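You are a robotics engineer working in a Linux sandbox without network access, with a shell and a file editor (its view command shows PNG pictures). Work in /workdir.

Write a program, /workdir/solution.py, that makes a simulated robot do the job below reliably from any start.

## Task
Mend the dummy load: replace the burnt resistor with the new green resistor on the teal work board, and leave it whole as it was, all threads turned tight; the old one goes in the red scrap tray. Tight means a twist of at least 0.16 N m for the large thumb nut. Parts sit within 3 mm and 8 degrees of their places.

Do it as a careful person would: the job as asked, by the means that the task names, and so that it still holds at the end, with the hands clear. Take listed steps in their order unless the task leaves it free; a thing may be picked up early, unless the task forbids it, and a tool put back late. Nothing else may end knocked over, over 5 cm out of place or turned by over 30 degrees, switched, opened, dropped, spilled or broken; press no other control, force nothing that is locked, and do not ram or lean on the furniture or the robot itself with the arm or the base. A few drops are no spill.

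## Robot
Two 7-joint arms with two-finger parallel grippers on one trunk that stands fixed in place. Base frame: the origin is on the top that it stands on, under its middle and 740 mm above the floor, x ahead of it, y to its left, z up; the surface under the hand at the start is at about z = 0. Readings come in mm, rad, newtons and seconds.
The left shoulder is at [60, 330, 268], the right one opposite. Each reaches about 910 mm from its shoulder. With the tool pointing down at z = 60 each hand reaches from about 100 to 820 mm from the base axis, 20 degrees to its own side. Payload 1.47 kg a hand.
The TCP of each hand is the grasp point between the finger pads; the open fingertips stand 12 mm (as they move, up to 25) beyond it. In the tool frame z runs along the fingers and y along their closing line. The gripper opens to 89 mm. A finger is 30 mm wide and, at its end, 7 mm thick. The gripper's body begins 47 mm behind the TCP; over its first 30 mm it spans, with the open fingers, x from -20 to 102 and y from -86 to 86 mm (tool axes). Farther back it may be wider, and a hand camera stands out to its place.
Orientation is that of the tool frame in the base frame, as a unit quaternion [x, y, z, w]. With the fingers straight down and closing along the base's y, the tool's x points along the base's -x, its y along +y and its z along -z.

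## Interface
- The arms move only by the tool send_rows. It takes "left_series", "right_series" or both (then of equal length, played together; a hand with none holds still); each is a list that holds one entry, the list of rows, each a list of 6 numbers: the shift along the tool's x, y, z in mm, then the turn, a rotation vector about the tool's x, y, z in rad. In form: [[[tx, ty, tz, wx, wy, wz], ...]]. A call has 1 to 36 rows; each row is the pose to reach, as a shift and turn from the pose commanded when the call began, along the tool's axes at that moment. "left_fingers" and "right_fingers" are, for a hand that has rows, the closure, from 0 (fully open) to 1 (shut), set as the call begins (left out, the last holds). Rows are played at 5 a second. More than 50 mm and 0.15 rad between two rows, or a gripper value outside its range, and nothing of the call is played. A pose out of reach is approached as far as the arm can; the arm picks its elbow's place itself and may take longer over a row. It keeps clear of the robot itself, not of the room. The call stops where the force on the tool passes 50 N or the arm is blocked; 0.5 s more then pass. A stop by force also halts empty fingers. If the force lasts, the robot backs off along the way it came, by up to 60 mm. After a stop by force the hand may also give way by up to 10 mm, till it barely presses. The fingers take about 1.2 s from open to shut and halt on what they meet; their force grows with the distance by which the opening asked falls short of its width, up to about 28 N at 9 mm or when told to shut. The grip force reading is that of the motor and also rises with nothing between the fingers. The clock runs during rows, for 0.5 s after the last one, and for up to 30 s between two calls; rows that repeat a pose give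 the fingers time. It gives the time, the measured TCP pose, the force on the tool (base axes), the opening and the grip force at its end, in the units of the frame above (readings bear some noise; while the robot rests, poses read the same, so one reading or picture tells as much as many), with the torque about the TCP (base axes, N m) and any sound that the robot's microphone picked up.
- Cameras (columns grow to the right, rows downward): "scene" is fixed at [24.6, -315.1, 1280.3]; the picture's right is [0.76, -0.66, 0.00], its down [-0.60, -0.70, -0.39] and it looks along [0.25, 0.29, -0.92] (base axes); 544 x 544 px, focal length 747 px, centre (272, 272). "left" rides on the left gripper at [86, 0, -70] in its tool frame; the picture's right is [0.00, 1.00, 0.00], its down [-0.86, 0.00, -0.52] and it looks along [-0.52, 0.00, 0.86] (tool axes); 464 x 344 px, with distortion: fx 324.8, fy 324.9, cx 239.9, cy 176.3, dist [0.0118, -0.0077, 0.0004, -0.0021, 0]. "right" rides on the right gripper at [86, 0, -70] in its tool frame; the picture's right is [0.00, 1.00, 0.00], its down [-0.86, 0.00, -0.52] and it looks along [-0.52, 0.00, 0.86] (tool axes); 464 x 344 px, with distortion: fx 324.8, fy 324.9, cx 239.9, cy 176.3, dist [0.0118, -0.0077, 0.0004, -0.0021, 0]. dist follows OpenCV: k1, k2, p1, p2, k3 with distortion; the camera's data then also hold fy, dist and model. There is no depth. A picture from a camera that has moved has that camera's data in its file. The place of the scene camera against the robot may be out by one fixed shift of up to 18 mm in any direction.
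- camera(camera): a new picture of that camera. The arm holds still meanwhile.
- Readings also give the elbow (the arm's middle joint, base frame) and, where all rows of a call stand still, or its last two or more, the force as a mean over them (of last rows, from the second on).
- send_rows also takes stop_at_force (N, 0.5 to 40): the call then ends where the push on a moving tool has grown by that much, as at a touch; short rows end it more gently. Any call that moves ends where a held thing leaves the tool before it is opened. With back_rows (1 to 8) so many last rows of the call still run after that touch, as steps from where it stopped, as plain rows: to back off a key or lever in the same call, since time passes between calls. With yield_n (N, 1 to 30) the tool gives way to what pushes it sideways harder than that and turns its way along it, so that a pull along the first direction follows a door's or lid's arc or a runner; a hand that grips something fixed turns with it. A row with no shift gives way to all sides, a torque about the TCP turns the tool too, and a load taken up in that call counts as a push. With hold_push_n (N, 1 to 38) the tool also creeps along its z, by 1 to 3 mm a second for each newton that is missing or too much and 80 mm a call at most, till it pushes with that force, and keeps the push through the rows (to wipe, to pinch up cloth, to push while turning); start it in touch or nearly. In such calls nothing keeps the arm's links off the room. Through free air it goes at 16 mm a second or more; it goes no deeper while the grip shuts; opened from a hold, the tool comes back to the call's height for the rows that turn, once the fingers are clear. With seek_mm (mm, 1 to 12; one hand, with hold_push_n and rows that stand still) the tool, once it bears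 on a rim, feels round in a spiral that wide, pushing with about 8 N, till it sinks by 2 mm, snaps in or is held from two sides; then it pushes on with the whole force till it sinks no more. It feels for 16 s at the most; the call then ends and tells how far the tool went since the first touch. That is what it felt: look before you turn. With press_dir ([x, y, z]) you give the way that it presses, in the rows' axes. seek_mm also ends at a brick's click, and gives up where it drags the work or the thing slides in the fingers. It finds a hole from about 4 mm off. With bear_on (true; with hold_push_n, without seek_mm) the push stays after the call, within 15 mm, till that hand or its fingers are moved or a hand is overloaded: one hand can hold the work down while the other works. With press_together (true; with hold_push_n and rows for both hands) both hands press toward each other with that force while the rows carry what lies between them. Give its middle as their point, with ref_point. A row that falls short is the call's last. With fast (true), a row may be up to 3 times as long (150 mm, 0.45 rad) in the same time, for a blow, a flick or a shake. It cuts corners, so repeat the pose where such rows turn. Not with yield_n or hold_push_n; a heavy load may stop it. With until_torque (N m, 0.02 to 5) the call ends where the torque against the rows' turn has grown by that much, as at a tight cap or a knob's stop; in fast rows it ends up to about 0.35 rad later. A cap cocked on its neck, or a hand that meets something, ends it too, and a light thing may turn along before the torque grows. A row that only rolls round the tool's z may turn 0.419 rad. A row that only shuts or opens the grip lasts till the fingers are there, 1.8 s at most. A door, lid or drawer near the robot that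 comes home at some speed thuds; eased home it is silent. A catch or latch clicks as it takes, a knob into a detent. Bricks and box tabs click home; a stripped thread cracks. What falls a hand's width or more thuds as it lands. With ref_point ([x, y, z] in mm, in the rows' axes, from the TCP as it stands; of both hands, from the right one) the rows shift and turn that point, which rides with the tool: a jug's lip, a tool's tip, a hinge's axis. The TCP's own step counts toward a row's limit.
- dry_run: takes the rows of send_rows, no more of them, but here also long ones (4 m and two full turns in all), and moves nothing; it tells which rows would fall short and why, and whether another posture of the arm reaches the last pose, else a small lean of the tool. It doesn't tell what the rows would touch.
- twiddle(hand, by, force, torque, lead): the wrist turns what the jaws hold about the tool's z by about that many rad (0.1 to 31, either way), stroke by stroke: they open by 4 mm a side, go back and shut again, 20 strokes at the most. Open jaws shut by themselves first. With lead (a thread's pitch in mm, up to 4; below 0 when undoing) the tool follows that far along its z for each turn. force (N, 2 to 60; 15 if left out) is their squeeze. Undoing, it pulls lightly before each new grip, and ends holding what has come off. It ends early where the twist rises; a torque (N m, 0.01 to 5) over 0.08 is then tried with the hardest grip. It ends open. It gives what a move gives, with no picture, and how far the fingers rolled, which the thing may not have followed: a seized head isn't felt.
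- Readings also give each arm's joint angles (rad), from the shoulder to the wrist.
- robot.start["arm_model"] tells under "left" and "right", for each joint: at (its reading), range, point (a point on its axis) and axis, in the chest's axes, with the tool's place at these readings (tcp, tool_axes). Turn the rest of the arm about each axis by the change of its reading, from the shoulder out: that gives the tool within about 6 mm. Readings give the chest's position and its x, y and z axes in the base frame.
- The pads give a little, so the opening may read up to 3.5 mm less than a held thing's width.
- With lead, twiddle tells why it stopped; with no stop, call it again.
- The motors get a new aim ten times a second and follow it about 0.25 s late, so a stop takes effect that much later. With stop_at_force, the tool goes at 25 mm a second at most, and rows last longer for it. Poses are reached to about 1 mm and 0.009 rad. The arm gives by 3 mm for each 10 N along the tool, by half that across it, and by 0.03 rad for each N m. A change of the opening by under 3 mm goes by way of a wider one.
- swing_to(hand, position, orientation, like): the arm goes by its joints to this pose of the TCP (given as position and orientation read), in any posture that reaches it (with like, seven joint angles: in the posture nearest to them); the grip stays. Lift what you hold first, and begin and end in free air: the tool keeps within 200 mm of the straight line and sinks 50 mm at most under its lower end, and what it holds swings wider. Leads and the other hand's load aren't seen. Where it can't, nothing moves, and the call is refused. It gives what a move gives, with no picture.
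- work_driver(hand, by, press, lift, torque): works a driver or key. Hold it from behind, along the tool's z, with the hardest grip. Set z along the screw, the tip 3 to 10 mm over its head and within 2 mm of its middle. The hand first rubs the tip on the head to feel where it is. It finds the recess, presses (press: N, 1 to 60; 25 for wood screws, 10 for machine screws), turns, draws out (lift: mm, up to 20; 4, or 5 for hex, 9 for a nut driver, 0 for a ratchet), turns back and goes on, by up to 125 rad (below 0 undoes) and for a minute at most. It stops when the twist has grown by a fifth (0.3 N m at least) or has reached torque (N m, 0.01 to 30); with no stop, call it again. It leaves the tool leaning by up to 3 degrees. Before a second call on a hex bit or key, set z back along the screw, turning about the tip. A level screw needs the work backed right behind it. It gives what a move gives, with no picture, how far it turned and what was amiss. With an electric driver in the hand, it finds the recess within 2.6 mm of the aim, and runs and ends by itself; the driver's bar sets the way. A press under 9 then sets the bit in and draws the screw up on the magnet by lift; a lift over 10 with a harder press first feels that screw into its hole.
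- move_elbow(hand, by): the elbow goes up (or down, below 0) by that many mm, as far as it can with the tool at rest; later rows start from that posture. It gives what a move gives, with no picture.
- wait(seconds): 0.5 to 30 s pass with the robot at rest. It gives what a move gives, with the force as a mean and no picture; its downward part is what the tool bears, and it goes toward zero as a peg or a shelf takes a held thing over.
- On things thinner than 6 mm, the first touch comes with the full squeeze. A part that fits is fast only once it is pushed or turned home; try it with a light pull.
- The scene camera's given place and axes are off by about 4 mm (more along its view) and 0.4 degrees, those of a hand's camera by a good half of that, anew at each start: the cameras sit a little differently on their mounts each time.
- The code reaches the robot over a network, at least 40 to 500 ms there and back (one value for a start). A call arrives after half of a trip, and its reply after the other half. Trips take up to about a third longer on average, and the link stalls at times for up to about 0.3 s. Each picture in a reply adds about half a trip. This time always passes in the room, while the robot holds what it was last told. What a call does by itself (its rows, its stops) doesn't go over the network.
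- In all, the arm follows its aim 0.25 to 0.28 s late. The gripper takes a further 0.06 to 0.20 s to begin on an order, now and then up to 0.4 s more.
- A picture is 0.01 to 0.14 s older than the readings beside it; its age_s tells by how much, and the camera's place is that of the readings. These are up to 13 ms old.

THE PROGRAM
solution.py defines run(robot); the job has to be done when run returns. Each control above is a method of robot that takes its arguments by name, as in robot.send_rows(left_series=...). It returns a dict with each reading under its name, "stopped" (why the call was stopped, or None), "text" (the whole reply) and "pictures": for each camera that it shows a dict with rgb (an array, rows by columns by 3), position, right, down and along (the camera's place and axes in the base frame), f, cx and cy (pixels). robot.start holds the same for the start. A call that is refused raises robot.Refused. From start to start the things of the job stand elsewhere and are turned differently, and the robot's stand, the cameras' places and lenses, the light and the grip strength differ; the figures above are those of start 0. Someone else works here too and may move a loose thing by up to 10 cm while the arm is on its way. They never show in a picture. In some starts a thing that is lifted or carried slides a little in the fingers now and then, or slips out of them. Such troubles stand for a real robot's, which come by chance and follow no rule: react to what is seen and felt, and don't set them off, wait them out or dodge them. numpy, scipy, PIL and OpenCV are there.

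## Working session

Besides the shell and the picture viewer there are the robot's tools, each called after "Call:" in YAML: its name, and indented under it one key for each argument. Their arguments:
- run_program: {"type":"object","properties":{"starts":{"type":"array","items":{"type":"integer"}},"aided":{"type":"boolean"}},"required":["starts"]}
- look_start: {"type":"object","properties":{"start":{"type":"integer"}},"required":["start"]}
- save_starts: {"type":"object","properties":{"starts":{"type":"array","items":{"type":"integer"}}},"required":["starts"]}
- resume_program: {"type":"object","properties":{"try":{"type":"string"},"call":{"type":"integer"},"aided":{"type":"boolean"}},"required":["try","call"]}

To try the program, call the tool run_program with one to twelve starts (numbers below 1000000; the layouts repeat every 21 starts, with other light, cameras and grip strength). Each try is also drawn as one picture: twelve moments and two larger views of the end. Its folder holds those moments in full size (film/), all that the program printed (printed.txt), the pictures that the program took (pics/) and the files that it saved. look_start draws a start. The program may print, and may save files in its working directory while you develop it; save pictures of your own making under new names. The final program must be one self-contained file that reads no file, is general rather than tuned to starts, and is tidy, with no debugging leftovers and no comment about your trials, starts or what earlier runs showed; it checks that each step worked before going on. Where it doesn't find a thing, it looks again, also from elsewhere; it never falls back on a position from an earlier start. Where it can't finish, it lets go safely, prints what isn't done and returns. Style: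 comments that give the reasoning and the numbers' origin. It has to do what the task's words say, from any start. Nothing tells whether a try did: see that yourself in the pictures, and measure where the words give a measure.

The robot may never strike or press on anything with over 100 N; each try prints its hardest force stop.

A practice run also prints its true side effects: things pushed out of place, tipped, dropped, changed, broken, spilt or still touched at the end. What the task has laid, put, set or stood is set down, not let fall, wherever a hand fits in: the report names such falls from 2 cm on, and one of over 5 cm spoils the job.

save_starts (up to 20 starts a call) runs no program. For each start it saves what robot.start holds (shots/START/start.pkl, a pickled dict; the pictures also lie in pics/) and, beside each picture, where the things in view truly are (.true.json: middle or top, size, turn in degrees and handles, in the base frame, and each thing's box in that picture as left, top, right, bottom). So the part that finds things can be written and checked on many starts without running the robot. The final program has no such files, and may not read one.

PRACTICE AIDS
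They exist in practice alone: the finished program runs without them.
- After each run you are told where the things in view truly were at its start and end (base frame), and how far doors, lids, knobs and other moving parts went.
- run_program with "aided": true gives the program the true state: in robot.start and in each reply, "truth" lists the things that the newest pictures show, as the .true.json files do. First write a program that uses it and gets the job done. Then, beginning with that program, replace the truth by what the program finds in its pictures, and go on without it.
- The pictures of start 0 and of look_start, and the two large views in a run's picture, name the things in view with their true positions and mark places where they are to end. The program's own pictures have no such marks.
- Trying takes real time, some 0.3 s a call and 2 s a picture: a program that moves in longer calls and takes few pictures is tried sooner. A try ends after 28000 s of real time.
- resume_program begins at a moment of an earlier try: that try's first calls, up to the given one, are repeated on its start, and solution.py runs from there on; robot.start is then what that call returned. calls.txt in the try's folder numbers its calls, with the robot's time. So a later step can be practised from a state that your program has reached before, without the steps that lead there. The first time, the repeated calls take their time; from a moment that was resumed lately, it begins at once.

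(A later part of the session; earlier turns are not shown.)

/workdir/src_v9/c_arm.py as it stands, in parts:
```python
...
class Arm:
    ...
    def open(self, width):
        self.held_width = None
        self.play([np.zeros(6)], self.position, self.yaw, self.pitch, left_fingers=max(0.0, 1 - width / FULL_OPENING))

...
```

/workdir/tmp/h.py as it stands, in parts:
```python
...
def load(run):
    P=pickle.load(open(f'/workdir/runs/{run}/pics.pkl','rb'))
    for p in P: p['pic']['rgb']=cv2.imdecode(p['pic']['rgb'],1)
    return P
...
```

```bash
cd /workdir; md5sum solution.py; ls runs/045_start96 runs/045_start96/film; ls runs/045_start96/pics | wc -l; tail -25 runs/045_start96/calls.txt | cut -c1-220; ls runs/045_start96/pics | grep png | tr '\n' ' '
```

```text
e34d0754765f02bc634cac91e632ecf5  solution.py
runs/045_start96:
calls.txt
film
film.png
pics
printed.txt
solution.py

runs/045_start96/film:
00_0s.png
01_42s.png
02_73s.png
03_117s.png
04_169s.png
05_244s.png
06_306s.png
07_424s.png
08_585s.png
09_760s.png
10_845s.png
11_972s.png
136
461 920.9 s camera
462 924.9 s send_rows
463 928.1 s send_rows
464 928.5 s camera
465 929.0 s dry_run
466 930.9 s send_rows
467 931.2 s camera
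468 936.1 s send_rows
469 936.5 s camera
470 937.6 s dry_run
471 942.5 s send_rows
472 942.8 s camera
473 947.7 s send_rows
474 948.1 s camera
475 949.3 s dry_run
476 952.7 s send_rows
477 956.2 s send_rows
478 956.5 s camera
479 959.6 s send_rows
480 961.1 s swing_to
481 961.5 s dry_run
482 964.0 s send_rows
483 964.3 s camera
484 967.8 s send_rows
485 971.6 s send_rows
000_left.png 000_right.png 000_scene.png 005_left.png 008_left.png 010_left.png 013_left.png 015_left.png 018_left.png 020_left.png 023_left.png 030_left.png 033_left.png 039_left.png 042_left.png 109_left.png 114_left.png 117_left.png 123_left.png 125_left.png 189_left.png 192_left.png 194_left.png 200_left.png 205_left.png 207_left.png 226_left.png 228_left.png 232_left.png 251_left.png 256_left.png 263_left.png 267_left.png 269_left.png 274_left.png 279_left.png 282_left.png 291_left.png 293_left.png 300_left.png 305_left.png 310_left.png 312_left.png 323_left.png 325_left.png 333_left.png 338_left.png 343_left.png 345_left.png 353_left.png 355_left.png 414_left.png 416_left.png 421_left.png 424_left.png 429_left.png 432_left.png 440_left.png 442_left.png 511_left.png 513_left.png 516_left.png 519_left.png 521_left.png 525_left.png 527_left.png 531_left.png 536_left.png 
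```

View /workdir/runs/045_start106/film.png

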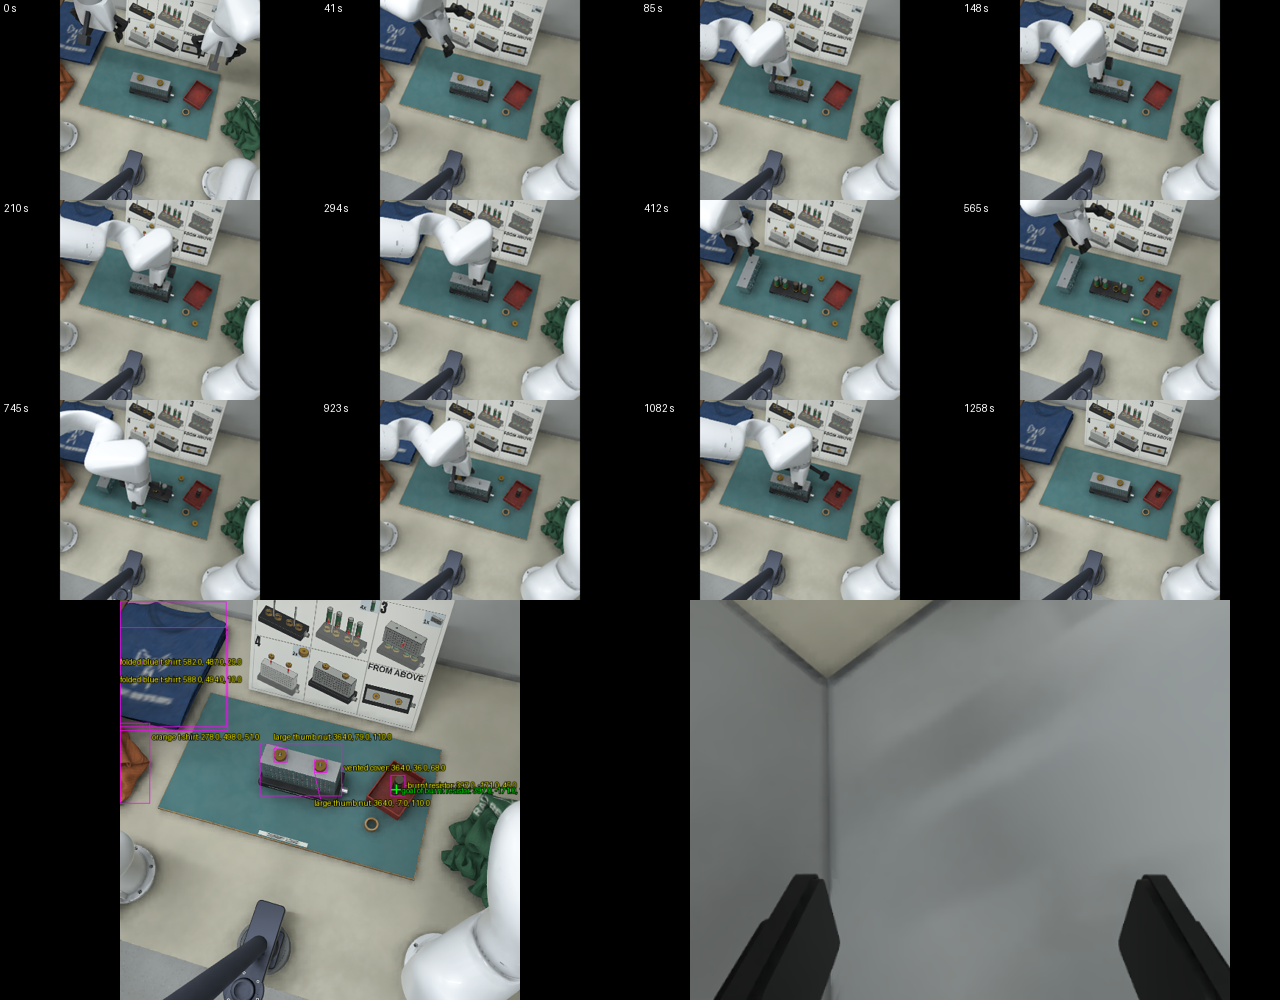

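View /workdir/runs/045_start97/film.png

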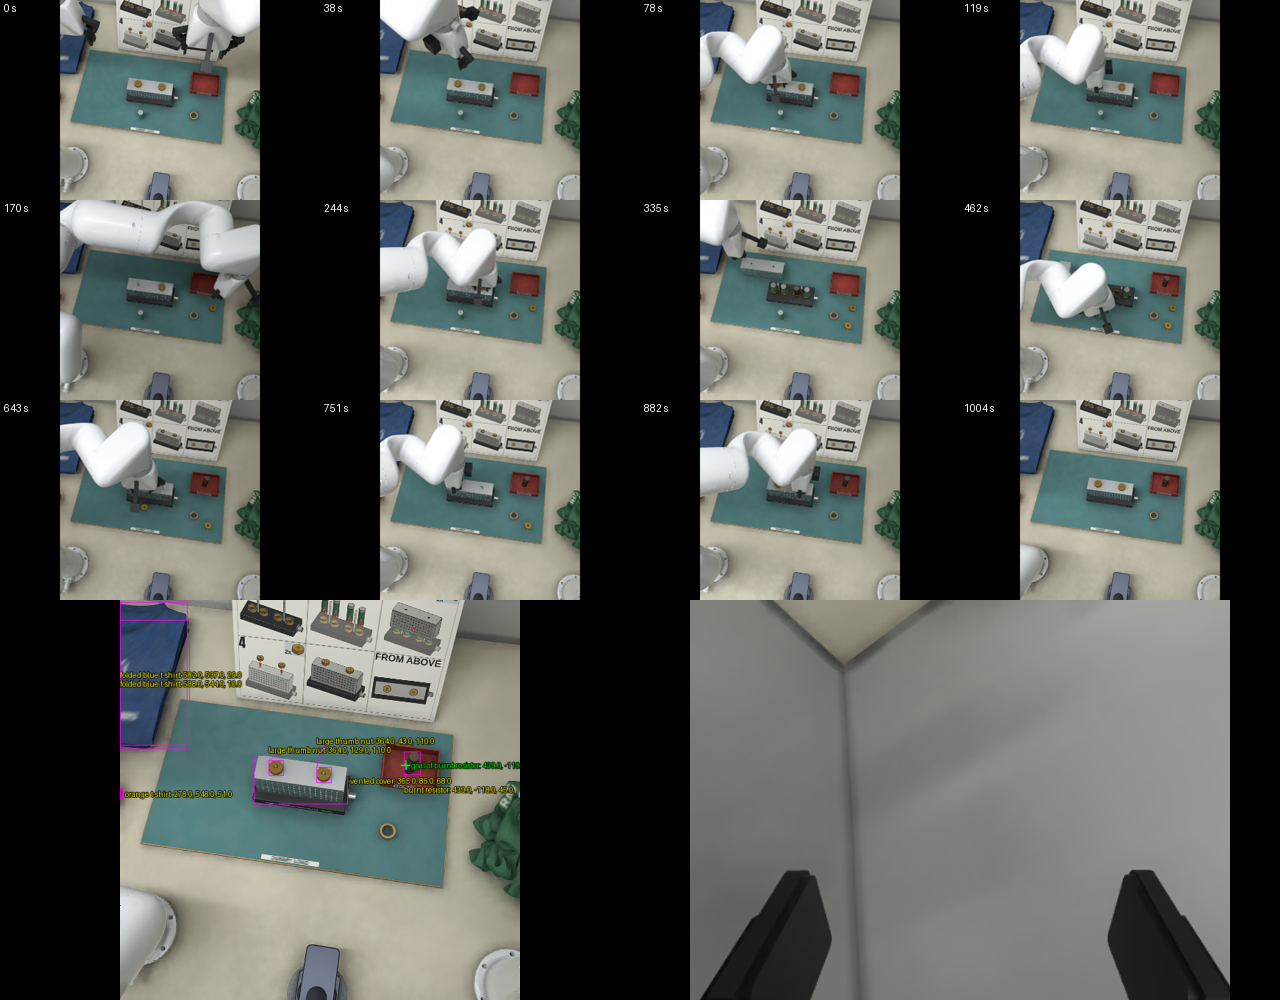

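```bash
cd /workdir; cat runs/045_start96/pics/305_left.json | head -c 600; python3 - <<'E'
import glob,json,cv2,numpy as np
loads={96:(364,136),97:(364,86),98:(364,136),99:(314,36),102:(364,136),103:(364,36),104:(364,36),105:(364,86),106:(364,36),108:(364,136),109:(364,36),110:(364,36)}
ims=[]
for s,(x,y) in loads.items():
    best=None
    for f in sorted(glob.glob(f'runs/045_start{s}/pics/*_left.png')):
        j=json.load(open(f[:-4]+'.json')); im=cv2.imread(f)
        if 'position' not in j: continue
        p=np.array(j['position']); A=np.array([j['right'],j['down'],j['along']])
        ok=0
        for o in (-62,-24,24,62):
            q=A@(np.array([x,y+o,75])-p); 
            if q[2]<=0: continue
            u,v=(q[:2]/q[2]*j['f']+[j['cx'],j['cy']]).astype(int)
            if 15<u<449 and 15<v<329:
                w=im[v-14:v+15,u-14:u+15].astype(float)+3
                ok+=((w[...,1]>1.5*w[...,2])&(w[...,1]>1.3*w[...,0])).mean()>0.08
        if ok>=3: best=f
    im=cv2.imread(best); cv2.putText(im,f'{s} {best[-12:-9]}',(5,22),0,0.7,(0,255,255),2); ims.append(cv2.resize(im,None,fx=.75,fy=.75))
cv2.imwrite('tmp/m045.png',np.vstack([np.hstack(ims[i:i+4]) for i in (0,4,8)]))
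E
```

```text
{"position": [475.3, 325.3, 284.3], "right": [-0.0059, -1.0, 0.0004], "down": [-0.8547, 0.0053, 0.519], "along": [-0.519, 0.0026, -0.8547], "f": 324.8, "cx": 239.9, "cy": 176.3, "fy": 324.9, "dist": [0.0118, -0.0077, 0.0004, -0.0021, 0], "model": "radial", "age_s": 0.025}
```

View /workdir/tmp/m045.png

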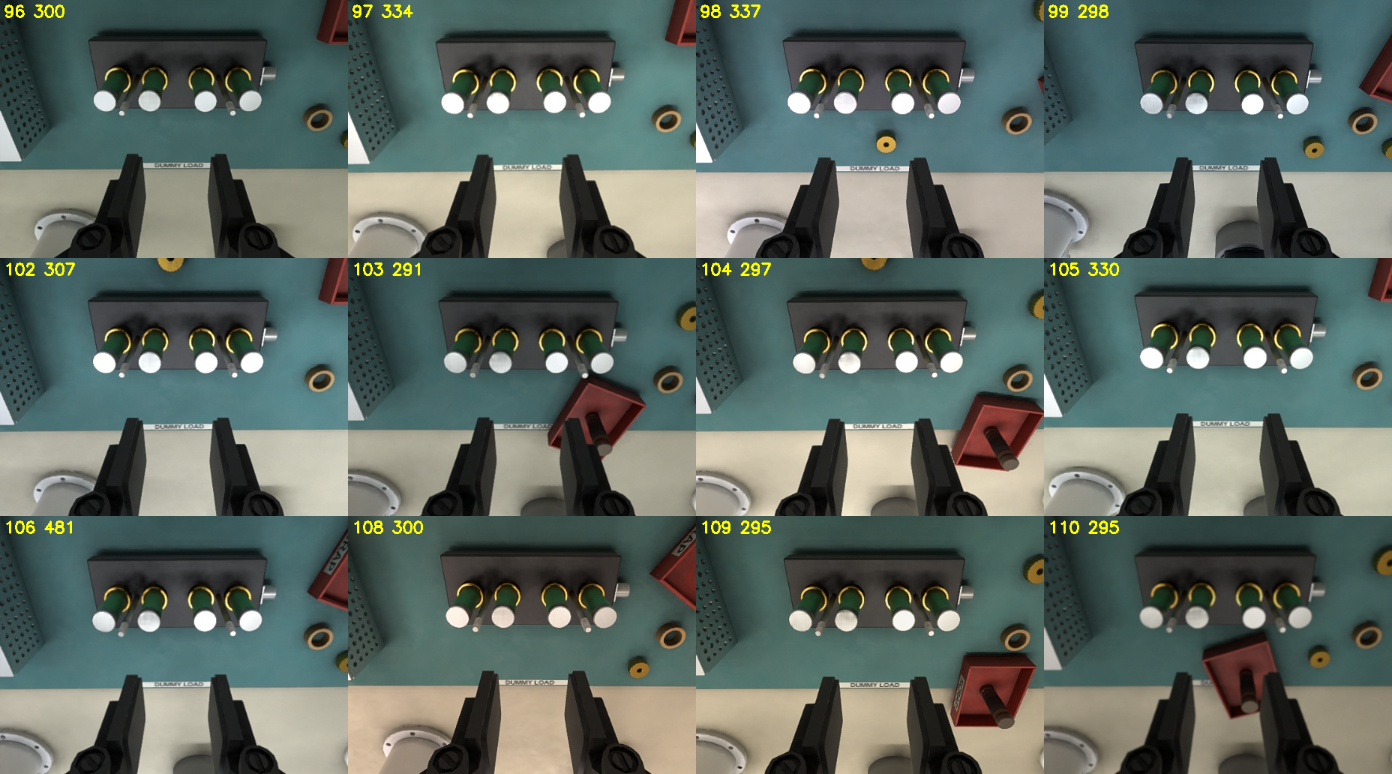

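Call:
run_program:
  starts: [95,90,128,111,112,113,114,115,116,163,122,136]

```text
start 95: the program ran to its end; ended at 923 s after 518 calls; force stops 0; side effects: none; picture: runs/046_start95/film.png
truly, at the start (base frame, mm): green resistor middle [351.0, 163.0, 41.0], turned 104.0 degrees; vented cover middle [314.0, 36.0, 68.0], turned -90.0 degrees; large thumb nut middle [314.0, 79.0, 110.0], turned -90.0 degrees; large thumb nut middle [314.0, -7.0, 110.0], turned -90.0 degrees; red scrap tray top [326.0, -180.0, 13.0], turned -157.0 degrees; red scrap tray middle [326.0, -180.0, 22.0], turned 23.0 degrees; dummy load base middle [314.0, 28.0, 64.0], turned -90.0 degrees; dummy load leaflet middle [612.0, 74.0, 133.0], turned -90.0 degrees; teal work board middle [324.0, 36.0, 12.0], turned -90.0 degrees; green t-shirt middle [279.0, -418.0, 42.0], its own corners (two of the hem, then the upper outer ends) [[243.0, -297.0, 2.0], [145.0, -451.0, 11.0], [215.0, -476.0, 11.0], [293.0, -364.0, 1.0]], the middle of its top edge [227.0, -523.0, 8.0], 12% lying open
truly, at the end (base frame, mm): vented cover middle [315.0, 35.0, 68.0], turned -90.0 degrees; large thumb nut middle [314.0, 79.0, 110.0], turned -46.0 degrees; large thumb nut middle [314.0, -7.0, 110.0], turned 65.0 degrees; burnt resistor middle [326.0, -180.0, 45.0], turned 23.0 degrees; red scrap tray top [326.0, -180.0, 13.0], turned -157.0 degrees
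The first nut: it slipped out of the fingers. Trying again.
The dummy load is mended, and the burnt resistor is in the scrap tray.

start 90: the program ran to its end; ended at 1480 s after 758 calls; force stops 0; side effects: none; picture: runs/046_start90/film.png
truly, at the start (base frame, mm): green resistor middle [328.0, -224.0, 41.0], turned -135.0 degrees; vented cover middle [364.0, 36.0, 68.0], turned -90.0 degrees; large thumb nut middle [364.0, 79.0, 110.0], turned -90.0 degrees; large thumb nut middle [364.0, -7.0, 110.0], turned -90.0 degrees; red scrap tray top [439.0, -169.0, 13.0], turned 90.0 degrees; dummy load base middle [364.0, 28.0, 64.0], turned -90.0 degrees; red scrap tray middle [439.0, -169.0, 22.0], turned -90.0 degrees; teal work board middle [374.0, 36.0, 12.0], turned -90.0 degrees; green t-shirt middle [328.0, -418.0, 42.0], its own corners (two of the hem, then the upper outer ends) [[292.0, -297.0, 2.0], [195.0, -451.0, 11.0], [265.0, -476.0, 11.0], [342.0, -365.0, 1.0]], the middle of its top edge [277.0, -523.0, 8.0], 12% lying open; dummy load leaflet middle [663.0, 51.0, 133.0], turned -90.0 degrees
truly, at the end (base frame, mm): vented cover middle [365.0, 36.0, 68.0], turned -90.0 degrees; large thumb nut middle [364.0, 79.0, 110.0], turned 129.0 degrees; large thumb nut middle [364.0, -7.0, 110.0], turned 33.0 degrees; burnt resistor middle [439.0, -168.0, 45.0], turned -90.0 degrees; red scrap tray top [439.0, -169.0, 13.0], turned 90.0 degrees; folded blue t-shirt middle [583.0, 487.0, 29.0], turned -89.0 degrees
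The first nut: it slipped out of the fingers. Trying again.
The new resistor: it slipped out of the fingers. Trying again.
The cover: it slipped out of the fingers. Trying again.
The cover: it slipped out of the fingers. Trying again.
The cover: it slipped out of the fingers. Trying again.
The second nut: it slipped out of the fingers. Trying again.
The dummy load is mended, and the burnt resistor is in the scrap tray.

start 128: the program ran to its end; ended at 847 s after 506 calls; force stops 0; side effects: none; picture: runs/046_start128/film.png
truly, at the start (base frame, mm): green resistor middle [271.0, 153.0, 41.0], turned -107.0 degrees; vented cover middle [364.0, 136.0, 68.0], turned -90.0 degrees; large thumb nut middle [364.0, 179.0, 110.0], turned -90.0 degrees; large thumb nut middle [364.0, 93.0, 110.0], turned -90.0 degrees; red scrap tray top [397.0, -49.0, 13.0], turned 100.0 degrees; red scrap tray middle [397.0, -49.0, 22.0], turned -80.0 degrees; dummy load base middle [364.0, 128.0, 64.0], turned -90.0 degrees; teal work board middle [374.0, 136.0, 12.0], turned -90.0 degrees; dummy load leaflet middle [652.0, 113.0, 133.0], turned -90.0 degrees; green t-shirt middle [329.0, -318.0, 42.0], its own corners (two of the hem, then the upper outer ends) [[293.0, -197.0, 2.0], [195.0, -351.0, 11.0], [265.0, -376.0, 11.0], [343.0, -264.0, 1.0]], the middle of its top edge [277.0, -423.0, 8.0], 12% lying open; orange t-shirt middle [278.0, 598.0, 51.0], its own corners (two of the hem, then the upper outer ends) [[279.0, 684.0, 1.0], [250.0, 646.0, 2.0], [187.0, 520.0, 1.0], [207.0, 664.0, 1.0]], the middle of its top edge [241.0, 544.0, 77.0], 11% lying open
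truly, at the end (base frame, mm): vented cover middle [365.0, 136.0, 68.0], turned -90.0 degrees; large thumb nut middle [364.0, 179.0, 110.0], turned 83.0 degrees; large thumb nut middle [364.0, 93.0, 110.0], turned 42.0 degrees; burnt resistor middle [398.0, -49.0, 45.0], turned -81.0 degrees; red scrap tray top [397.0, -49.0, 13.0], turned 100.0 degrees; orange t-shirt middle [278.0, 598.0, 51.0], its own corners (two of the hem, then the upper outer ends) [[279.0, 684.0, 1.0], [250.0, 646.0, 2.0], [187.0, 520.0, 1.0], [207.0, 664.0, 1.0]], the middle of its top edge [241.0, 544.0, 77.0], 11% lying open; dummy load base middle [364.0, 128.0, 64.0], turned -90.0 degrees; folded blue t-shirt middle [582.0, 587.0, 29.0], turned -89.0 degrees; teal work board middle [374.0, 136.0, 12.0], turned -90.0 degrees
The dummy load is mended, and the burnt resistor is in the scrap tray.

start 111: the program ran to its end; ended at 1289 s after 731 calls; force stops 0; side effects: none; picture: runs/046_start111/film.png
truly, at the start (base frame, mm): green resistor middle [328.0, -224.0, 41.0], turned -135.0 degrees; vented cover middle [364.0, 36.0, 68.0], turned -90.0 degrees; large thumb nut middle [364.0, 79.0, 110.0], turned -90.0 degrees; large thumb nut middle [364.0, -7.0, 110.0], turned -90.0 degrees; red scrap tray top [439.0, -169.0, 13.0], turned 90.0 degrees; red scrap tray middle [439.0, -169.0, 22.0], turned -90.0 degrees; dummy load base middle [364.0, 28.0, 64.0], turned -90.0 degrees; teal work board middle [374.0, 36.0, 12.0], turned -90.0 degrees; green t-shirt middle [329.0, -418.0, 42.0], its own corners (two of the hem, then the upper outer ends) [[293.0, -297.0, 2.0], [195.0, -451.0, 11.0], [265.0, -476.0, 11.0], [343.0, -364.0, 1.0]], the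 middle of its top edge [277.0, -523.0, 8.0], 12% lying open; dummy load leaflet middle [663.0, 51.0, 133.0], turned -90.0 degrees
truly, at the end (base frame, mm): vented cover middle [364.0, 36.0, 68.0], turned -90.0 degrees; large thumb nut middle [364.0, -7.0, 110.0], turned 55.0 degrees; burnt resistor middle [439.0, -168.0, 45.0], turned -90.0 degrees; red scrap tray top [439.0, -169.0, 13.0], turned 90.0 degrees; folded blue t-shirt middle [582.0, 487.0, 29.0], turned -89.0 degrees
The cover: it slipped out of the fingers. Trying again.
The cover: it slipped out of the fingers. Trying again.
The cover: it slipped out of the fingers. Trying again.
The cover: it slipped out of the fingers. Trying again.
The cover: it slipped out of the fingers. Trying again.
The cover: it slipped out of the fingers. Trying again.
The dummy load is mended, and the burnt resistor is in the scrap tray.

start 112: the program ran to its end; ended at 1040 s after 541 calls; force stops 0; side effects: none; picture: runs/046_start112/film.png
truly, at the start (base frame, mm): green resistor middle [447.0, -40.0, 41.0], turned -38.0 degrees; vented cover middle [364.0, -14.0, 68.0], turned -90.0 degrees; large thumb nut middle [364.0, 29.0, 110.0], turned -90.0 degrees; large thumb nut middle [364.0, -57.0, 110.0], turned -90.0 degrees; red scrap tray top [217.0, -215.0, 13.0], turned -120.0 degrees; dummy load base middle [364.0, -22.0, 64.0], turned -90.0 degrees; teal work board middle [374.0, -14.0, 12.0], turned -90.0 degrees; dummy load leaflet middle [662.0, -4.0, 133.0], turned -91.0 degrees; red scrap tray middle [217.0, -215.0, 22.0], turned 60.0 degrees; green t-shirt middle [329.0, -468.0, 42.0], its own corners (two of the hem, then the upper outer ends) [[293.0, -347.0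, 2.0], [195.0, -501.0, 11.0], [265.0, -526.0, 11.0], [343.0, -414.0, 1.0]], the middle of its top edge [277.0, -573.0, 8.0], 12% lying open; orange t-shirt middle [278.0, 448.0, 51.0], its own corners (two of the hem, then the upper outer ends) [[279.0, 534.0, 1.0], [250.0, 496.0, 2.0], [187.0, 370.0, 1.0], [207.0, 514.0, 1.0]], the middle of its top edge [241.0, 394.0, 77.0], 11% lying open
truly, at the end (base frame, mm): vented cover middle [364.0, -14.0, 68.0], turned -90.0 degrees; large thumb nut middle [364.0, 29.0, 110.0], turned -18.0 degrees; large thumb nut middle [364.0, -57.0, 110.0], turned 88.0 degrees; burnt resistor middle [217.0, -215.0, 45.0], turned -120.0 degrees; red scrap tray top [217.0, -215.0, 13.0], turned -120.0 degrees; orange t-shirt middle [278.0, 448.0, 51.0], its own corners (two of the hem, then the upper outer ends) [[279.0, 534.0, 1.0], [250.0, 496.0, 2.0], [187.0, 370.0, 1.0], [207.0, 514.0, 1.0]], the middle of its top edge [241.0, 394.0, 77.0], 11% lying open; folded blue t-shirt middle [582.0, 437.0, 29.0], turned -89.0 degrees; folded blue t-shirt middle [588.0, 444.0, 10.0], turned -91.0 degrees
The first nut: it slipped out of the fingers. Trying again.
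The second nut: it slipped out of the fingers. Trying again.
The dummy load is mended, and the burnt resistor is in the scrap tray.

start 113: the program ran to its end; ended at 922 s after 487 calls; force stops 0; side effects: none; picture: runs/046_start113/film.png
truly, at the start (base frame, mm): green resistor middle [275.0, 130.0, 41.0], turned 28.0 degrees; vented cover middle [364.0, 36.0, 68.0], turned -90.0 degrees; large thumb nut middle [364.0, 79.0, 110.0], turned -90.0 degrees; large thumb nut middle [364.0, -7.0, 110.0], turned -90.0 degrees; red scrap tray top [221.0, -134.0, 13.0], turned 38.0 degrees; red scrap tray middle [221.0, -134.0, 22.0], turned -142.0 degrees; dummy load base middle [364.0, 28.0, 64.0], turned -90.0 degrees; teal work board middle [374.0, 36.0, 12.0], turned -90.0 degrees; green t-shirt middle [329.0, -418.0, 42.0], its own corners (two of the hem, then the upper outer ends) [[293.0, -297.0, 2.0], [195.0, -451.0, 11.0], [265.0, -476.0, 11.0], [343.0, -364.0, 1.0]], the middle of its top edge [277.0, -523.0, 8.0], 12% lying open; dummy load leaflet middle [651.0, 7.0, 133.0], turned -90.0 degrees; orange t-shirt middle [278.0, 498.0, 51.0], its own corners (two of the hem, then the upper outer ends) [[279.0, 584.0, 1.0], [250.0, 546.0, 2.0], [187.0, 420.0, 1.0], [207.0, 564.0, 1.0]], the middle of its top edge [241.0, 444.0, 77.0], 11% lying open; folded blue t-shirt middle [582.0, 487.0, 29.0], turned -89.0 degrees
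truly, at the end (base frame, mm): vented cover middle [364.0, 37.0, 68.0], turned -90.0 degrees; large thumb nut middle [364.0, 79.0, 110.0], turned 8.0 degrees; large thumb nut middle [364.0, -7.0, 110.0], turned -34.0 degrees; burnt resistor middle [224.0, -133.0, 45.0], turned -142.0 degrees; red scrap tray top [221.0, -134.0, 13.0], turned 38.0 degrees; orange t-shirt middle [278.0, 498.0, 51.0], its own corners (two of the hem, then the upper outer ends) [[279.0, 584.0, 1.0], [250.0, 546.0, 2.0], [187.0, 420.0, 1.0], [207.0, 564.0, 1.0]], the middle of its top edge [241.0, 444.0, 77.0], 11% lying open; folded blue t-shirt middle [582.0, 487.0, 29.0], turned -89.0 degrees; folded blue t-shirt middle [588.0, 494.0, 10.0], turned -91.0 degrees
The dummy load is mended, and the burnt resistor is in the scrap tray.

start 114: the program ran to its end; ended at 1015 s after 481 calls; force stops 0; side effects: none; picture: runs/046_start114/film.png
truly, at the start (base frame, mm): green resistor middle [433.0, 95.0, 41.0], turned -176.0 degrees; vented cover middle [364.0, 36.0, 68.0], turned -90.0 degrees; large thumb nut middle [364.0, 79.0, 110.0], turned -90.0 degrees; large thumb nut middle [364.0, -7.0, 110.0], turned -90.0 degrees; red scrap tray top [229.0, -161.0, 13.0], turned 101.0 degrees; dummy load base middle [364.0, 28.0, 64.0], turned -90.0 degrees; teal work board middle [374.0, 36.0, 12.0], turned -90.0 degrees; dummy load leaflet middle [666.0, 57.0, 133.0], turned -89.0 degrees; red scrap tray middle [229.0, -161.0, 22.0], turned -79.0 degrees; orange t-shirt middle [278.0, 498.0, 51.0], its own corners (two of the hem, then the upper outer ends) [[279.0, 584.0, 1.0], [250.0, 546.0, 2.0], [187.0, 420.0, 1.0], [207.0, 564.0, 1.0]], the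 middle of its top edge [241.0, 444.0, 77.0], 11% lying open; folded blue t-shirt middle [582.0, 487.0, 29.0], turned -89.0 degrees; folded blue t-shirt middle [588.0, 494.0, 10.0], turned -91.0 degrees; green t-shirt middle [329.0, -418.0, 42.0], its own corners (two of the hem, then the upper outer ends) [[293.0, -297.0, 2.0], [195.0, -451.0, 11.0], [265.0, -476.0, 11.0], [343.0, -364.0, 1.0]], the middle of its top edge [277.0, -523.0, 8.0], 12% lying open
truly, at the end (base frame, mm): vented cover middle [365.0, 36.0, 68.0], turned -90.0 degrees; large thumb nut middle [364.0, 79.0, 110.0], turned -2.0 degrees; large thumb nut middle [364.0, -7.0, 110.0], turned 61.0 degrees; burnt resistor middle [229.0, -160.0, 45.0], turned -79.0 degrees; red scrap tray top [229.0, -161.0, 13.0], turned 101.0 degrees; orange t-shirt middle [278.0, 498.0, 51.0], its own corners (two of the hem, then the upper outer ends) [[279.0, 584.0, 1.0], [250.0, 546.0, 2.0], [187.0, 420.0, 1.0], [207.0, 564.0, 1.0]], the middle of its top edge [241.0, 444.0, 77.0], 11% lying open
The dummy load is mended, and the burnt resistor is in the scrap tray.

start 115: the program ran to its end; ended at 843 s after 486 calls; force stops 0; side effects: none; picture: runs/046_start115/film.png
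truly, at the start (base frame, mm): green resistor middle [224.0, 97.0, 41.0], turned 153.0 degrees; vented cover middle [314.0, 36.0, 68.0], turned -90.0 degrees; large thumb nut middle [314.0, 79.0, 110.0], turned -90.0 degrees; large thumb nut middle [314.0, -7.0, 110.0], turned -90.0 degrees; red scrap tray top [223.0, -205.0, 13.0], turned 166.0 degrees; dummy load base middle [314.0, 28.0, 64.0], turned -90.0 degrees; teal work board middle [324.0, 36.0, 12.0], turned -90.0 degrees; red scrap tray middle [223.0, -205.0, 22.0], turned -14.0 degrees; dummy load leaflet middle [608.0, 31.0, 133.0], turned -92.0 degrees; folded blue t-shirt middle [532.0, 487.0, 29.0], turned -89.0 degrees; orange t-shirt middle [228.0, 498.0, 51.0], its own corners (two of the hem, then the upper outer ends) [[229.0, 584.0, 1.0], [200.0, 546.0, 2.0], [137.0, 420.0, 1.0], [157.0, 564.0, 1.0]], the middle of its top edge [191.0, 444.0, 77.0], 11% lying open; folded blue t-shirt middle [538.0, 494.0, 10.0], turned -91.0 degrees; green t-shirt middle [279.0, -418.0, 42.0], its own corners (two of the hem, then the upper outer ends) [[243.0, -297.0, 2.0], [145.0, -451.0, 11.0], [215.0, -476.0, 11.0], [293.0, -364.0, 1.0]], the middle of its top edge [227.0, -523.0, 8.0], 12% lying open
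truly, at the end (base frame, mm): vented cover middle [314.0, 35.0, 68.0], turned -90.0 degrees; large thumb nut middle [314.0, 79.0, 110.0], turned -32.0 degrees; large thumb nut middle [314.0, -7.0, 110.0], turned -22.0 degrees; burnt resistor middle [223.0, -204.0, 45.0], turned -14.0 degrees; red scrap tray top [223.0, -205.0, 13.0], turned 166.0 degrees; orange t-shirt middle [228.0, 498.0, 51.0], its own corners (two of the hem, then the upper outer ends) [[229.0, 584.0, 1.0], [200.0, 546.0, 2.0], [137.0, 420.0, 1.0], [157.0, 564.0, 1.0]], the middle of its top edge [191.0, 444.0, 77.0], 11% lying open; folded blue t-shirt middle [532.0, 487.0, 29.0], turned -89.0 degrees; folded blue t-shirt middle [538.0, 494.0, 10.0], turned -91.0 degrees
The dummy load is mended, and the burnt resistor is in the scrap tray.

start 116: the program ran to its end; ended at 880 s after 512 calls; force stops 0; side effects: none; picture: runs/046_start116/film.png
truly, at the start (base frame, mm): green resistor middle [351.0, 163.0, 41.0], turned 104.0 degrees; vented cover middle [314.0, 36.0, 68.0], turned -90.0 degrees; large thumb nut middle [314.0, 79.0, 110.0], turned -90.0 degrees; large thumb nut middle [314.0, -7.0, 110.0], turned -90.0 degrees; red scrap tray top [326.0, -180.0, 13.0], turned -157.0 degrees; red scrap tray middle [326.0, -180.0, 22.0], turned 23.0 degrees; dummy load base middle [314.0, 28.0, 64.0], turned -90.0 degrees; dummy load leaflet middle [612.0, 74.0, 133.0], turned -90.0 degrees; teal work board middle [324.0, 36.0, 12.0], turned -90.0 degrees; green t-shirt middle [279.0, -418.0, 42.0], its own corners (two of the hem, then the upper outer ends) [[243.0, -297.0, 2.0], [145.0, -451.0, 11.0], [215.0, -476.0, 11.0], [293.0, -364.0, 1.0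]], the middle of its top edge [227.0, -523.0, 8.0], 12% lying open; orange t-shirt middle [228.0, 498.0, 51.0], its own corners (two of the hem, then the upper outer ends) [[229.0, 584.0, 1.0], [200.0, 546.0, 2.0], [137.0, 420.0, 1.0], [157.0, 564.0, 1.0]], the middle of its top edge [191.0, 444.0, 77.0], 11% lying open
truly, at the end (base frame, mm): vented cover middle [313.0, 36.0, 68.0], turned -90.0 degrees; large thumb nut middle [314.0, 79.0, 110.0], turned 101.0 degrees; large thumb nut middle [314.0, -7.0, 110.0], turned -20.0 degrees; burnt resistor middle [327.0, -180.0, 45.0], turned 23.0 degrees; red scrap tray top [326.0, -180.0, 13.0], turned -157.0 degrees; folded blue t-shirt middle [532.0, 487.0, 29.0], turned -89.0 degrees; folded blue t-shirt middle [538.0, 494.0, 10.0], turned -91.0 degrees
The new resistor: it slipped out of the fingers. Trying again.
The dummy load is mended, and the burnt resistor is in the scrap tray.

start 163: the program ran to its end; ended at 1566 s after 829 calls; force stops 0; side effects: scrap tray was pushed out of place; picture: runs/046_start163/film.png
truly, at the start (base frame, mm): green resistor middle [305.0, -136.0, 41.0], turned -114.0 degrees; vented cover middle [364.0, 136.0, 68.0], turned -90.0 degrees; large thumb nut middle [364.0, 179.0, 110.0], turned -90.0 degrees; large thumb nut middle [364.0, 93.0, 110.0], turned -90.0 degrees; red scrap tray top [210.0, -13.0, 12.0], turned -81.0 degrees; dummy load base middle [364.0, 128.0, 64.0], turned -90.0 degrees; teal work board middle [374.0, 136.0, 12.0], turned -90.0 degrees; red scrap tray middle [209.0, -13.0, 21.0], turned 99.0 degrees; green t-shirt middle [328.0, -318.0, 42.0], its own corners (two of the hem, then the upper outer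 ends) [[292.0, -197.0, 2.0], [195.0, -351.0, 11.0], [265.0, -376.0, 11.0], [342.0, -265.0, 1.0]], the middle of its top edge [277.0, -423.0, 8.0], 12% lying open; dummy load leaflet middle [667.0, 54.0, 133.0], turned -91.0 degrees
truly, at the end (base frame, mm): vented cover middle [365.0, 136.0, 68.0], turned -90.0 degrees; large thumb nut middle [364.0, 179.0, 110.0], turned -5.0 degrees; large thumb nut middle [364.0, 93.0, 110.0], turned 86.0 degrees; burnt resistor middle [183.0, -53.0, 17.0], turned 7.0 degrees; red scrap tray top [215.0, -68.0, 13.0], turned -84.0 degrees; dummy load base middle [364.0, 128.0, 64.0], turned -90.0 degrees; teal work board middle [374.0, 136.0, 12.0], turned -90.0 degrees
The cover: it slipped out of the fingers. Trying again.
The cover: it slipped out of the fingers. Trying again.
The burnt resistor: it is not in the tray. Trying again.
The burnt resistor: it is not in the tray. Trying again.
The burnt resistor: the fingers did not shut on it. Trying again.
The burnt resistor: the fingers did not shut on it. Trying again.
The burnt resistor: it slipped out of the fingers. Trying again.
The cover: it sits askew in the fingers. Trying again.
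The cover: it slipped out of the fingers. Trying again.
The cover: it slipped out of the fingers. Trying again.
The dummy load is mended, and the burnt resistor is in the scrap tray.

start 122: the program ran to its end; ended at 948 s after 494 calls; force stops 0; side effects: none; picture: runs/046_start122/film.png
truly, at the start (base frame, mm): green resistor middle [243.0, 52.0, 41.0], turned 64.0 degrees; vented cover middle [364.0, 36.0, 68.0], turned -90.0 degrees; large thumb nut middle [364.0, 79.0, 110.0], turned -90.0 degrees; large thumb nut middle [364.0, -7.0, 110.0], turned -90.0 degrees; red scrap tray top [363.0, -203.0, 13.0], turned 146.0 degrees; dummy load base middle [364.0, 28.0, 64.0], turned -90.0 degrees; teal work board middle [374.0, 36.0, 12.0], turned -90.0 degrees; dummy load leaflet middle [656.0, 56.0, 133.0], turned -93.0 degrees; red scrap tray middle [363.0, -203.0, 22.0], turned -34.0 degrees; green t-shirt middle [328.0, -418.0, 42.0], its own corners (two of the hem, then the upper outer ends) [[292.0, -297.0, 2.0], [195.0, -451.0, 11.0], [265.0, -476.0, 11.0], [342.0, -365.0, 1.0]], the middle of its top edge [277.0, -523.0, 8.0], 12% lying open; orange t-shirt middle [278.0, 498.0, 51.0], its own corners (two of the hem, then the upper outer ends) [[279.0, 584.0, 1.0], [250.0, 546.0, 2.0], [187.0, 420.0, 1.0], [208.0, 564.0, 1.0]], the middle of its top edge [241.0, 444.0, 77.0], 11% lying open; folded blue t-shirt middle [583.0, 487.0, 29.0], turned -89.0 degrees; folded blue t-shirt middle [588.0, 493.0, 10.0], turned -91.0 degrees
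truly, at the end (base frame, mm): vented cover middle [365.0, 35.0, 68.0], turned -90.0 degrees; large thumb nut middle [364.0, 79.0, 110.0], turned 53.0 degrees; large thumb nut middle [364.0, -7.0, 110.0], turned -29.0 degrees; burnt resistor middle [363.0, -204.0, 45.0], turned -34.0 degrees; red scrap tray top [363.0, -203.0, 13.0], turned 146.0 degrees; orange t-shirt middle [278.0, 498.0, 51.0], its own corners (two of the hem, then the upper outer ends) [[279.0, 584.0, 1.0], [250.0, 546.0, 2.0], [187.0, 420.0, 1.0], [208.0, 564.0, 1.0]], the middle of its top edge [241.0, 444.0, 77.0], 11% lying open; folded blue t-shirt middle [583.0, 487.0, 29.0], turned -89.0 degrees; folded blue t-shirt middle [588.0, 493.0, 10.0], turned -91.0 degrees
The dummy load is mended, and the burnt resistor is in the scrap tray.

start 136: the program ran to its end; ended at 968 s after 499 calls; force stops 0; side effects: none; picture: runs/046_start136/film.png
truly, at the start (base frame, mm): green resistor middle [224.0, 97.0, 41.0], turned 153.0 degrees; vented cover middle [314.0, 36.0, 68.0], turned -90.0 degrees; large thumb nut middle [314.0, 79.0, 110.0], turned -90.0 degrees; large thumb nut middle [314.0, -7.0, 110.0], turned -90.0 degrees; red scrap tray top [223.0, -205.0, 13.0], turned 166.0 degrees; dummy load base middle [314.0, 28.0, 64.0], turned -90.0 degrees; teal work board middle [324.0, 36.0, 12.0], turned -90.0 degrees; dummy load leaflet middle [608.0, 31.0, 133.0], turned -92.0 degrees; red scrap tray middle [223.0, -205.0, 22.0], turned -14.0 degrees; green t-shirt middle [279.0, -418.0, 42.0], its own corners (two of the hem, then the upper outer ends) [[243.0, -297.0, 2.0], [145.0, -451.0, 11.0], [215.0, -476.0, 11.0], [293.0, -364.0, 1.0]],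 the middle of its top edge [227.0, -523.0, 8.0], 12% lying open; orange t-shirt middle [228.0, 498.0, 51.0], its own corners (two of the hem, then the upper outer ends) [[229.0, 584.0, 1.0], [200.0, 546.0, 2.0], [137.0, 420.0, 1.0], [157.0, 564.0, 1.0]], the middle of its top edge [191.0, 444.0, 77.0], 11% lying open
truly, at the end (base frame, mm): vented cover middle [314.0, 36.0, 68.0], turned -90.0 degrees; large thumb nut middle [314.0, 79.0, 110.0], turned 13.0 degrees; large thumb nut middle [314.0, -7.0, 110.0], turned -17.0 degrees; burnt resistor middle [223.0, -206.0, 45.0], turned -14.0 degrees; red scrap tray top [223.0, -205.0, 13.0], turned 166.0 degrees; orange t-shirt middle [228.0, 498.0, 51.0], its own corners (two of the hem, then the upper outer ends) [[229.0, 584.0, 1.0], [200.0, 546.0, 2.0], [137.0, 420.0, 1.0], [157.0, 564.0, 1.0]], the middle of its top edge [191.0, 444.0, 77.0], 11% lying open; folded blue t-shirt middle [532.0, 487.0, 29.0], turned -89.0 degrees; folded blue t-shirt middle [538.0, 494.0, 10.0], turned -91.0 degrees
The burnt resistor: it slipped out of the fingers. Trying again.
The dummy load is mended, and the burnt resistor is in the scrap tray.
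```

View /workdir/runs/046_start163/film.png

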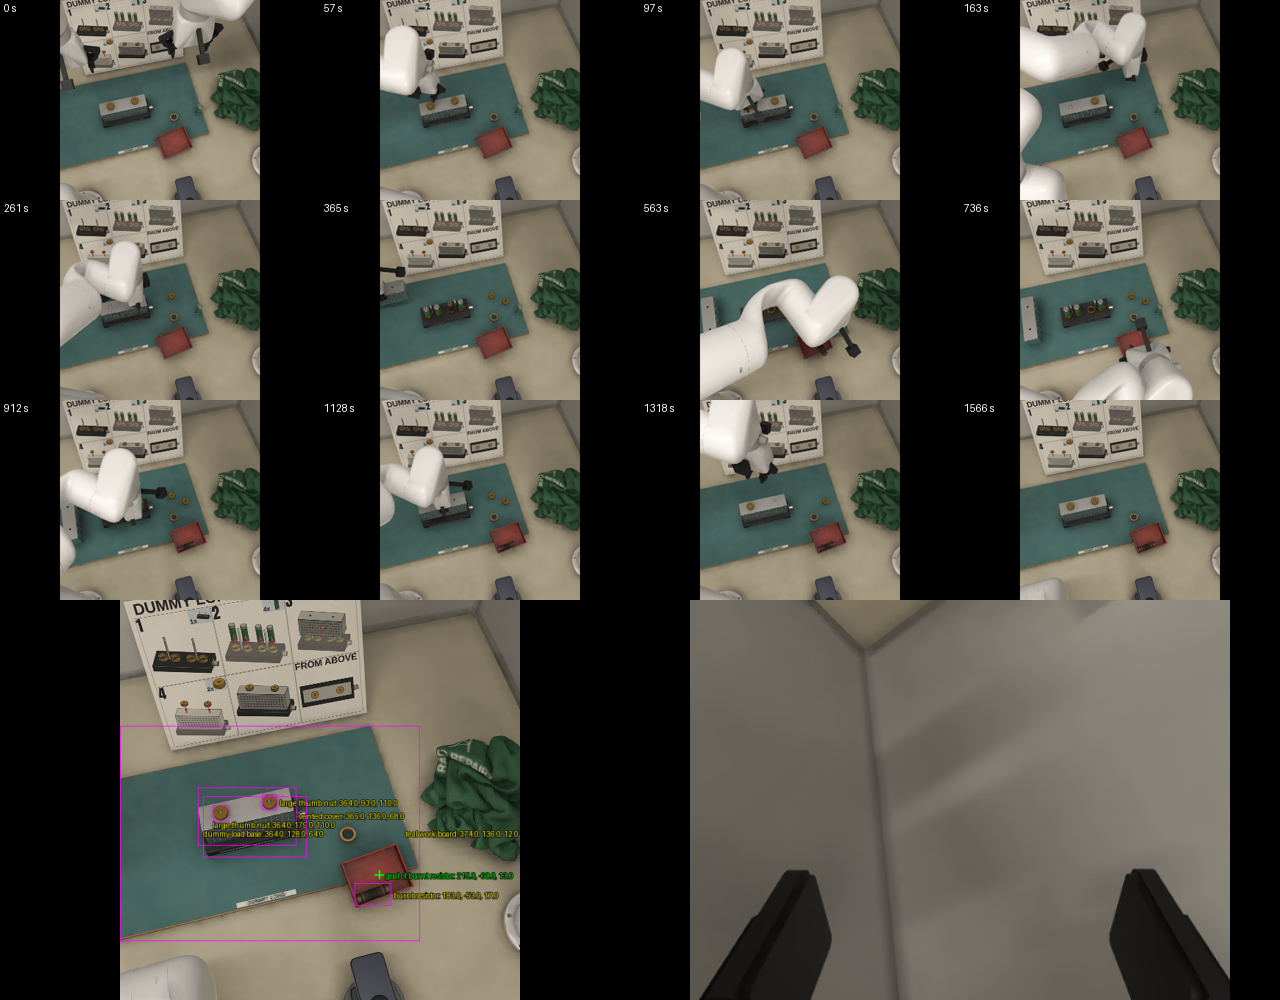

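View /workdir/runs/046_start111/film.png

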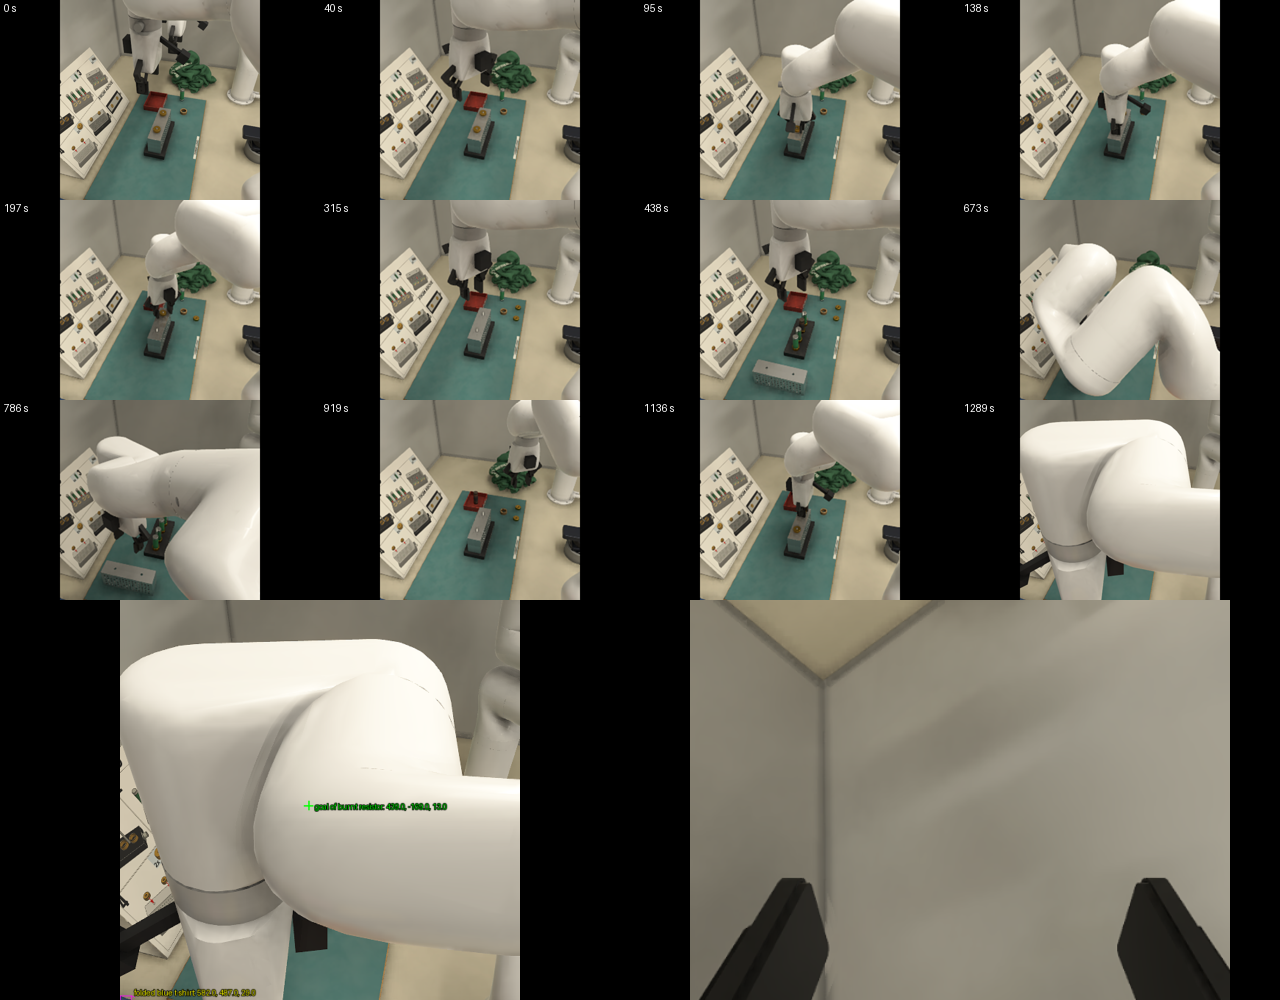

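```bash
cd /workdir; python3 - <<'E'
import glob,json,cv2,numpy as np
# start 163: every picture that shows the tray large
ims=[]
for f in sorted(glob.glob('runs/046_start163/pics/*_left.png')):
    im=cv2.imread(f); w=im.astype(float)+3; j=json.load(open(f[:-4]+'.json'))
    red=((w[...,2]>2.0*w[...,1])&(w[...,2]>2.0*w[...,0])&(w[...,1]<1.25*w[...,0])).mean()
    if red>0.045 and 'position' in j:
        cv2.putText(im,f'{f[-12:-9]} {np.round(j["position"]).astype(int).tolist()}',(5,24),0,0.8,(0,255,255),2); ims.append(cv2.resize(im,None,fx=.5,fy=.5))
print(len(ims)); ims=ims[:42]
while len(ims)%6: ims.append(ims[0]*0)
cv2.imwrite('tmp/m163.png',np.vstack([np.hstack(ims[i:i+6]) for i in range(0,len(ims),6)]))
loads={95:(314,36),90:(364,36),128:(364,136),111:(364,36),112:(364,-14),113:(364,36),114:(364,36),115:(314,36),116:(314,36),163:(364,136),122:(364,36),136:(314,36)}
ims=[]
for s,(x,y) in loads.items():
    best=None
    for f in sorted(glob.glob(f'runs/046_start{s}/pics/*_left.png')):
        j=json.load(open(f[:-4]+'.json')); im=cv2.imread(f)
        if 'position' not in j: continue
        p=np.array(j['position']); A=np.array([j['right'],j['down'],j['along']])
        ok=0
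        for o in (-62,-24,24,62):
            q=A@(np.array([x,y+o,75])-p); 
            if q[2]<=0: continue
            u,v=(q[:2]/q[2]*j['f']+[j['cx'],j['cy']]).astype(int)
            if 15<u<449 and 15<v<329:
                w=im[v-14:v+15,u-14:u+15].astype(float)+3
                ok+=((w[...,1]>1.5*w[...,2])&(w[...,1]>1.3*w[...,0])).mean()>0.08
        if ok>=3: best=f
    im=cv2.imread(best); cv2.putText(im,f'{s} {best[-12:-9]}',(5,22),0,0.7,(0,255,255),2); ims.append(cv2.resize(im,None,fx=.75,fy=.75))
cv2.imwrite('tmp/m046.png',np.vstack([np.hstack(ims[i:i+4]) for i in (0,4,8)]))
E
```

```text
43
```

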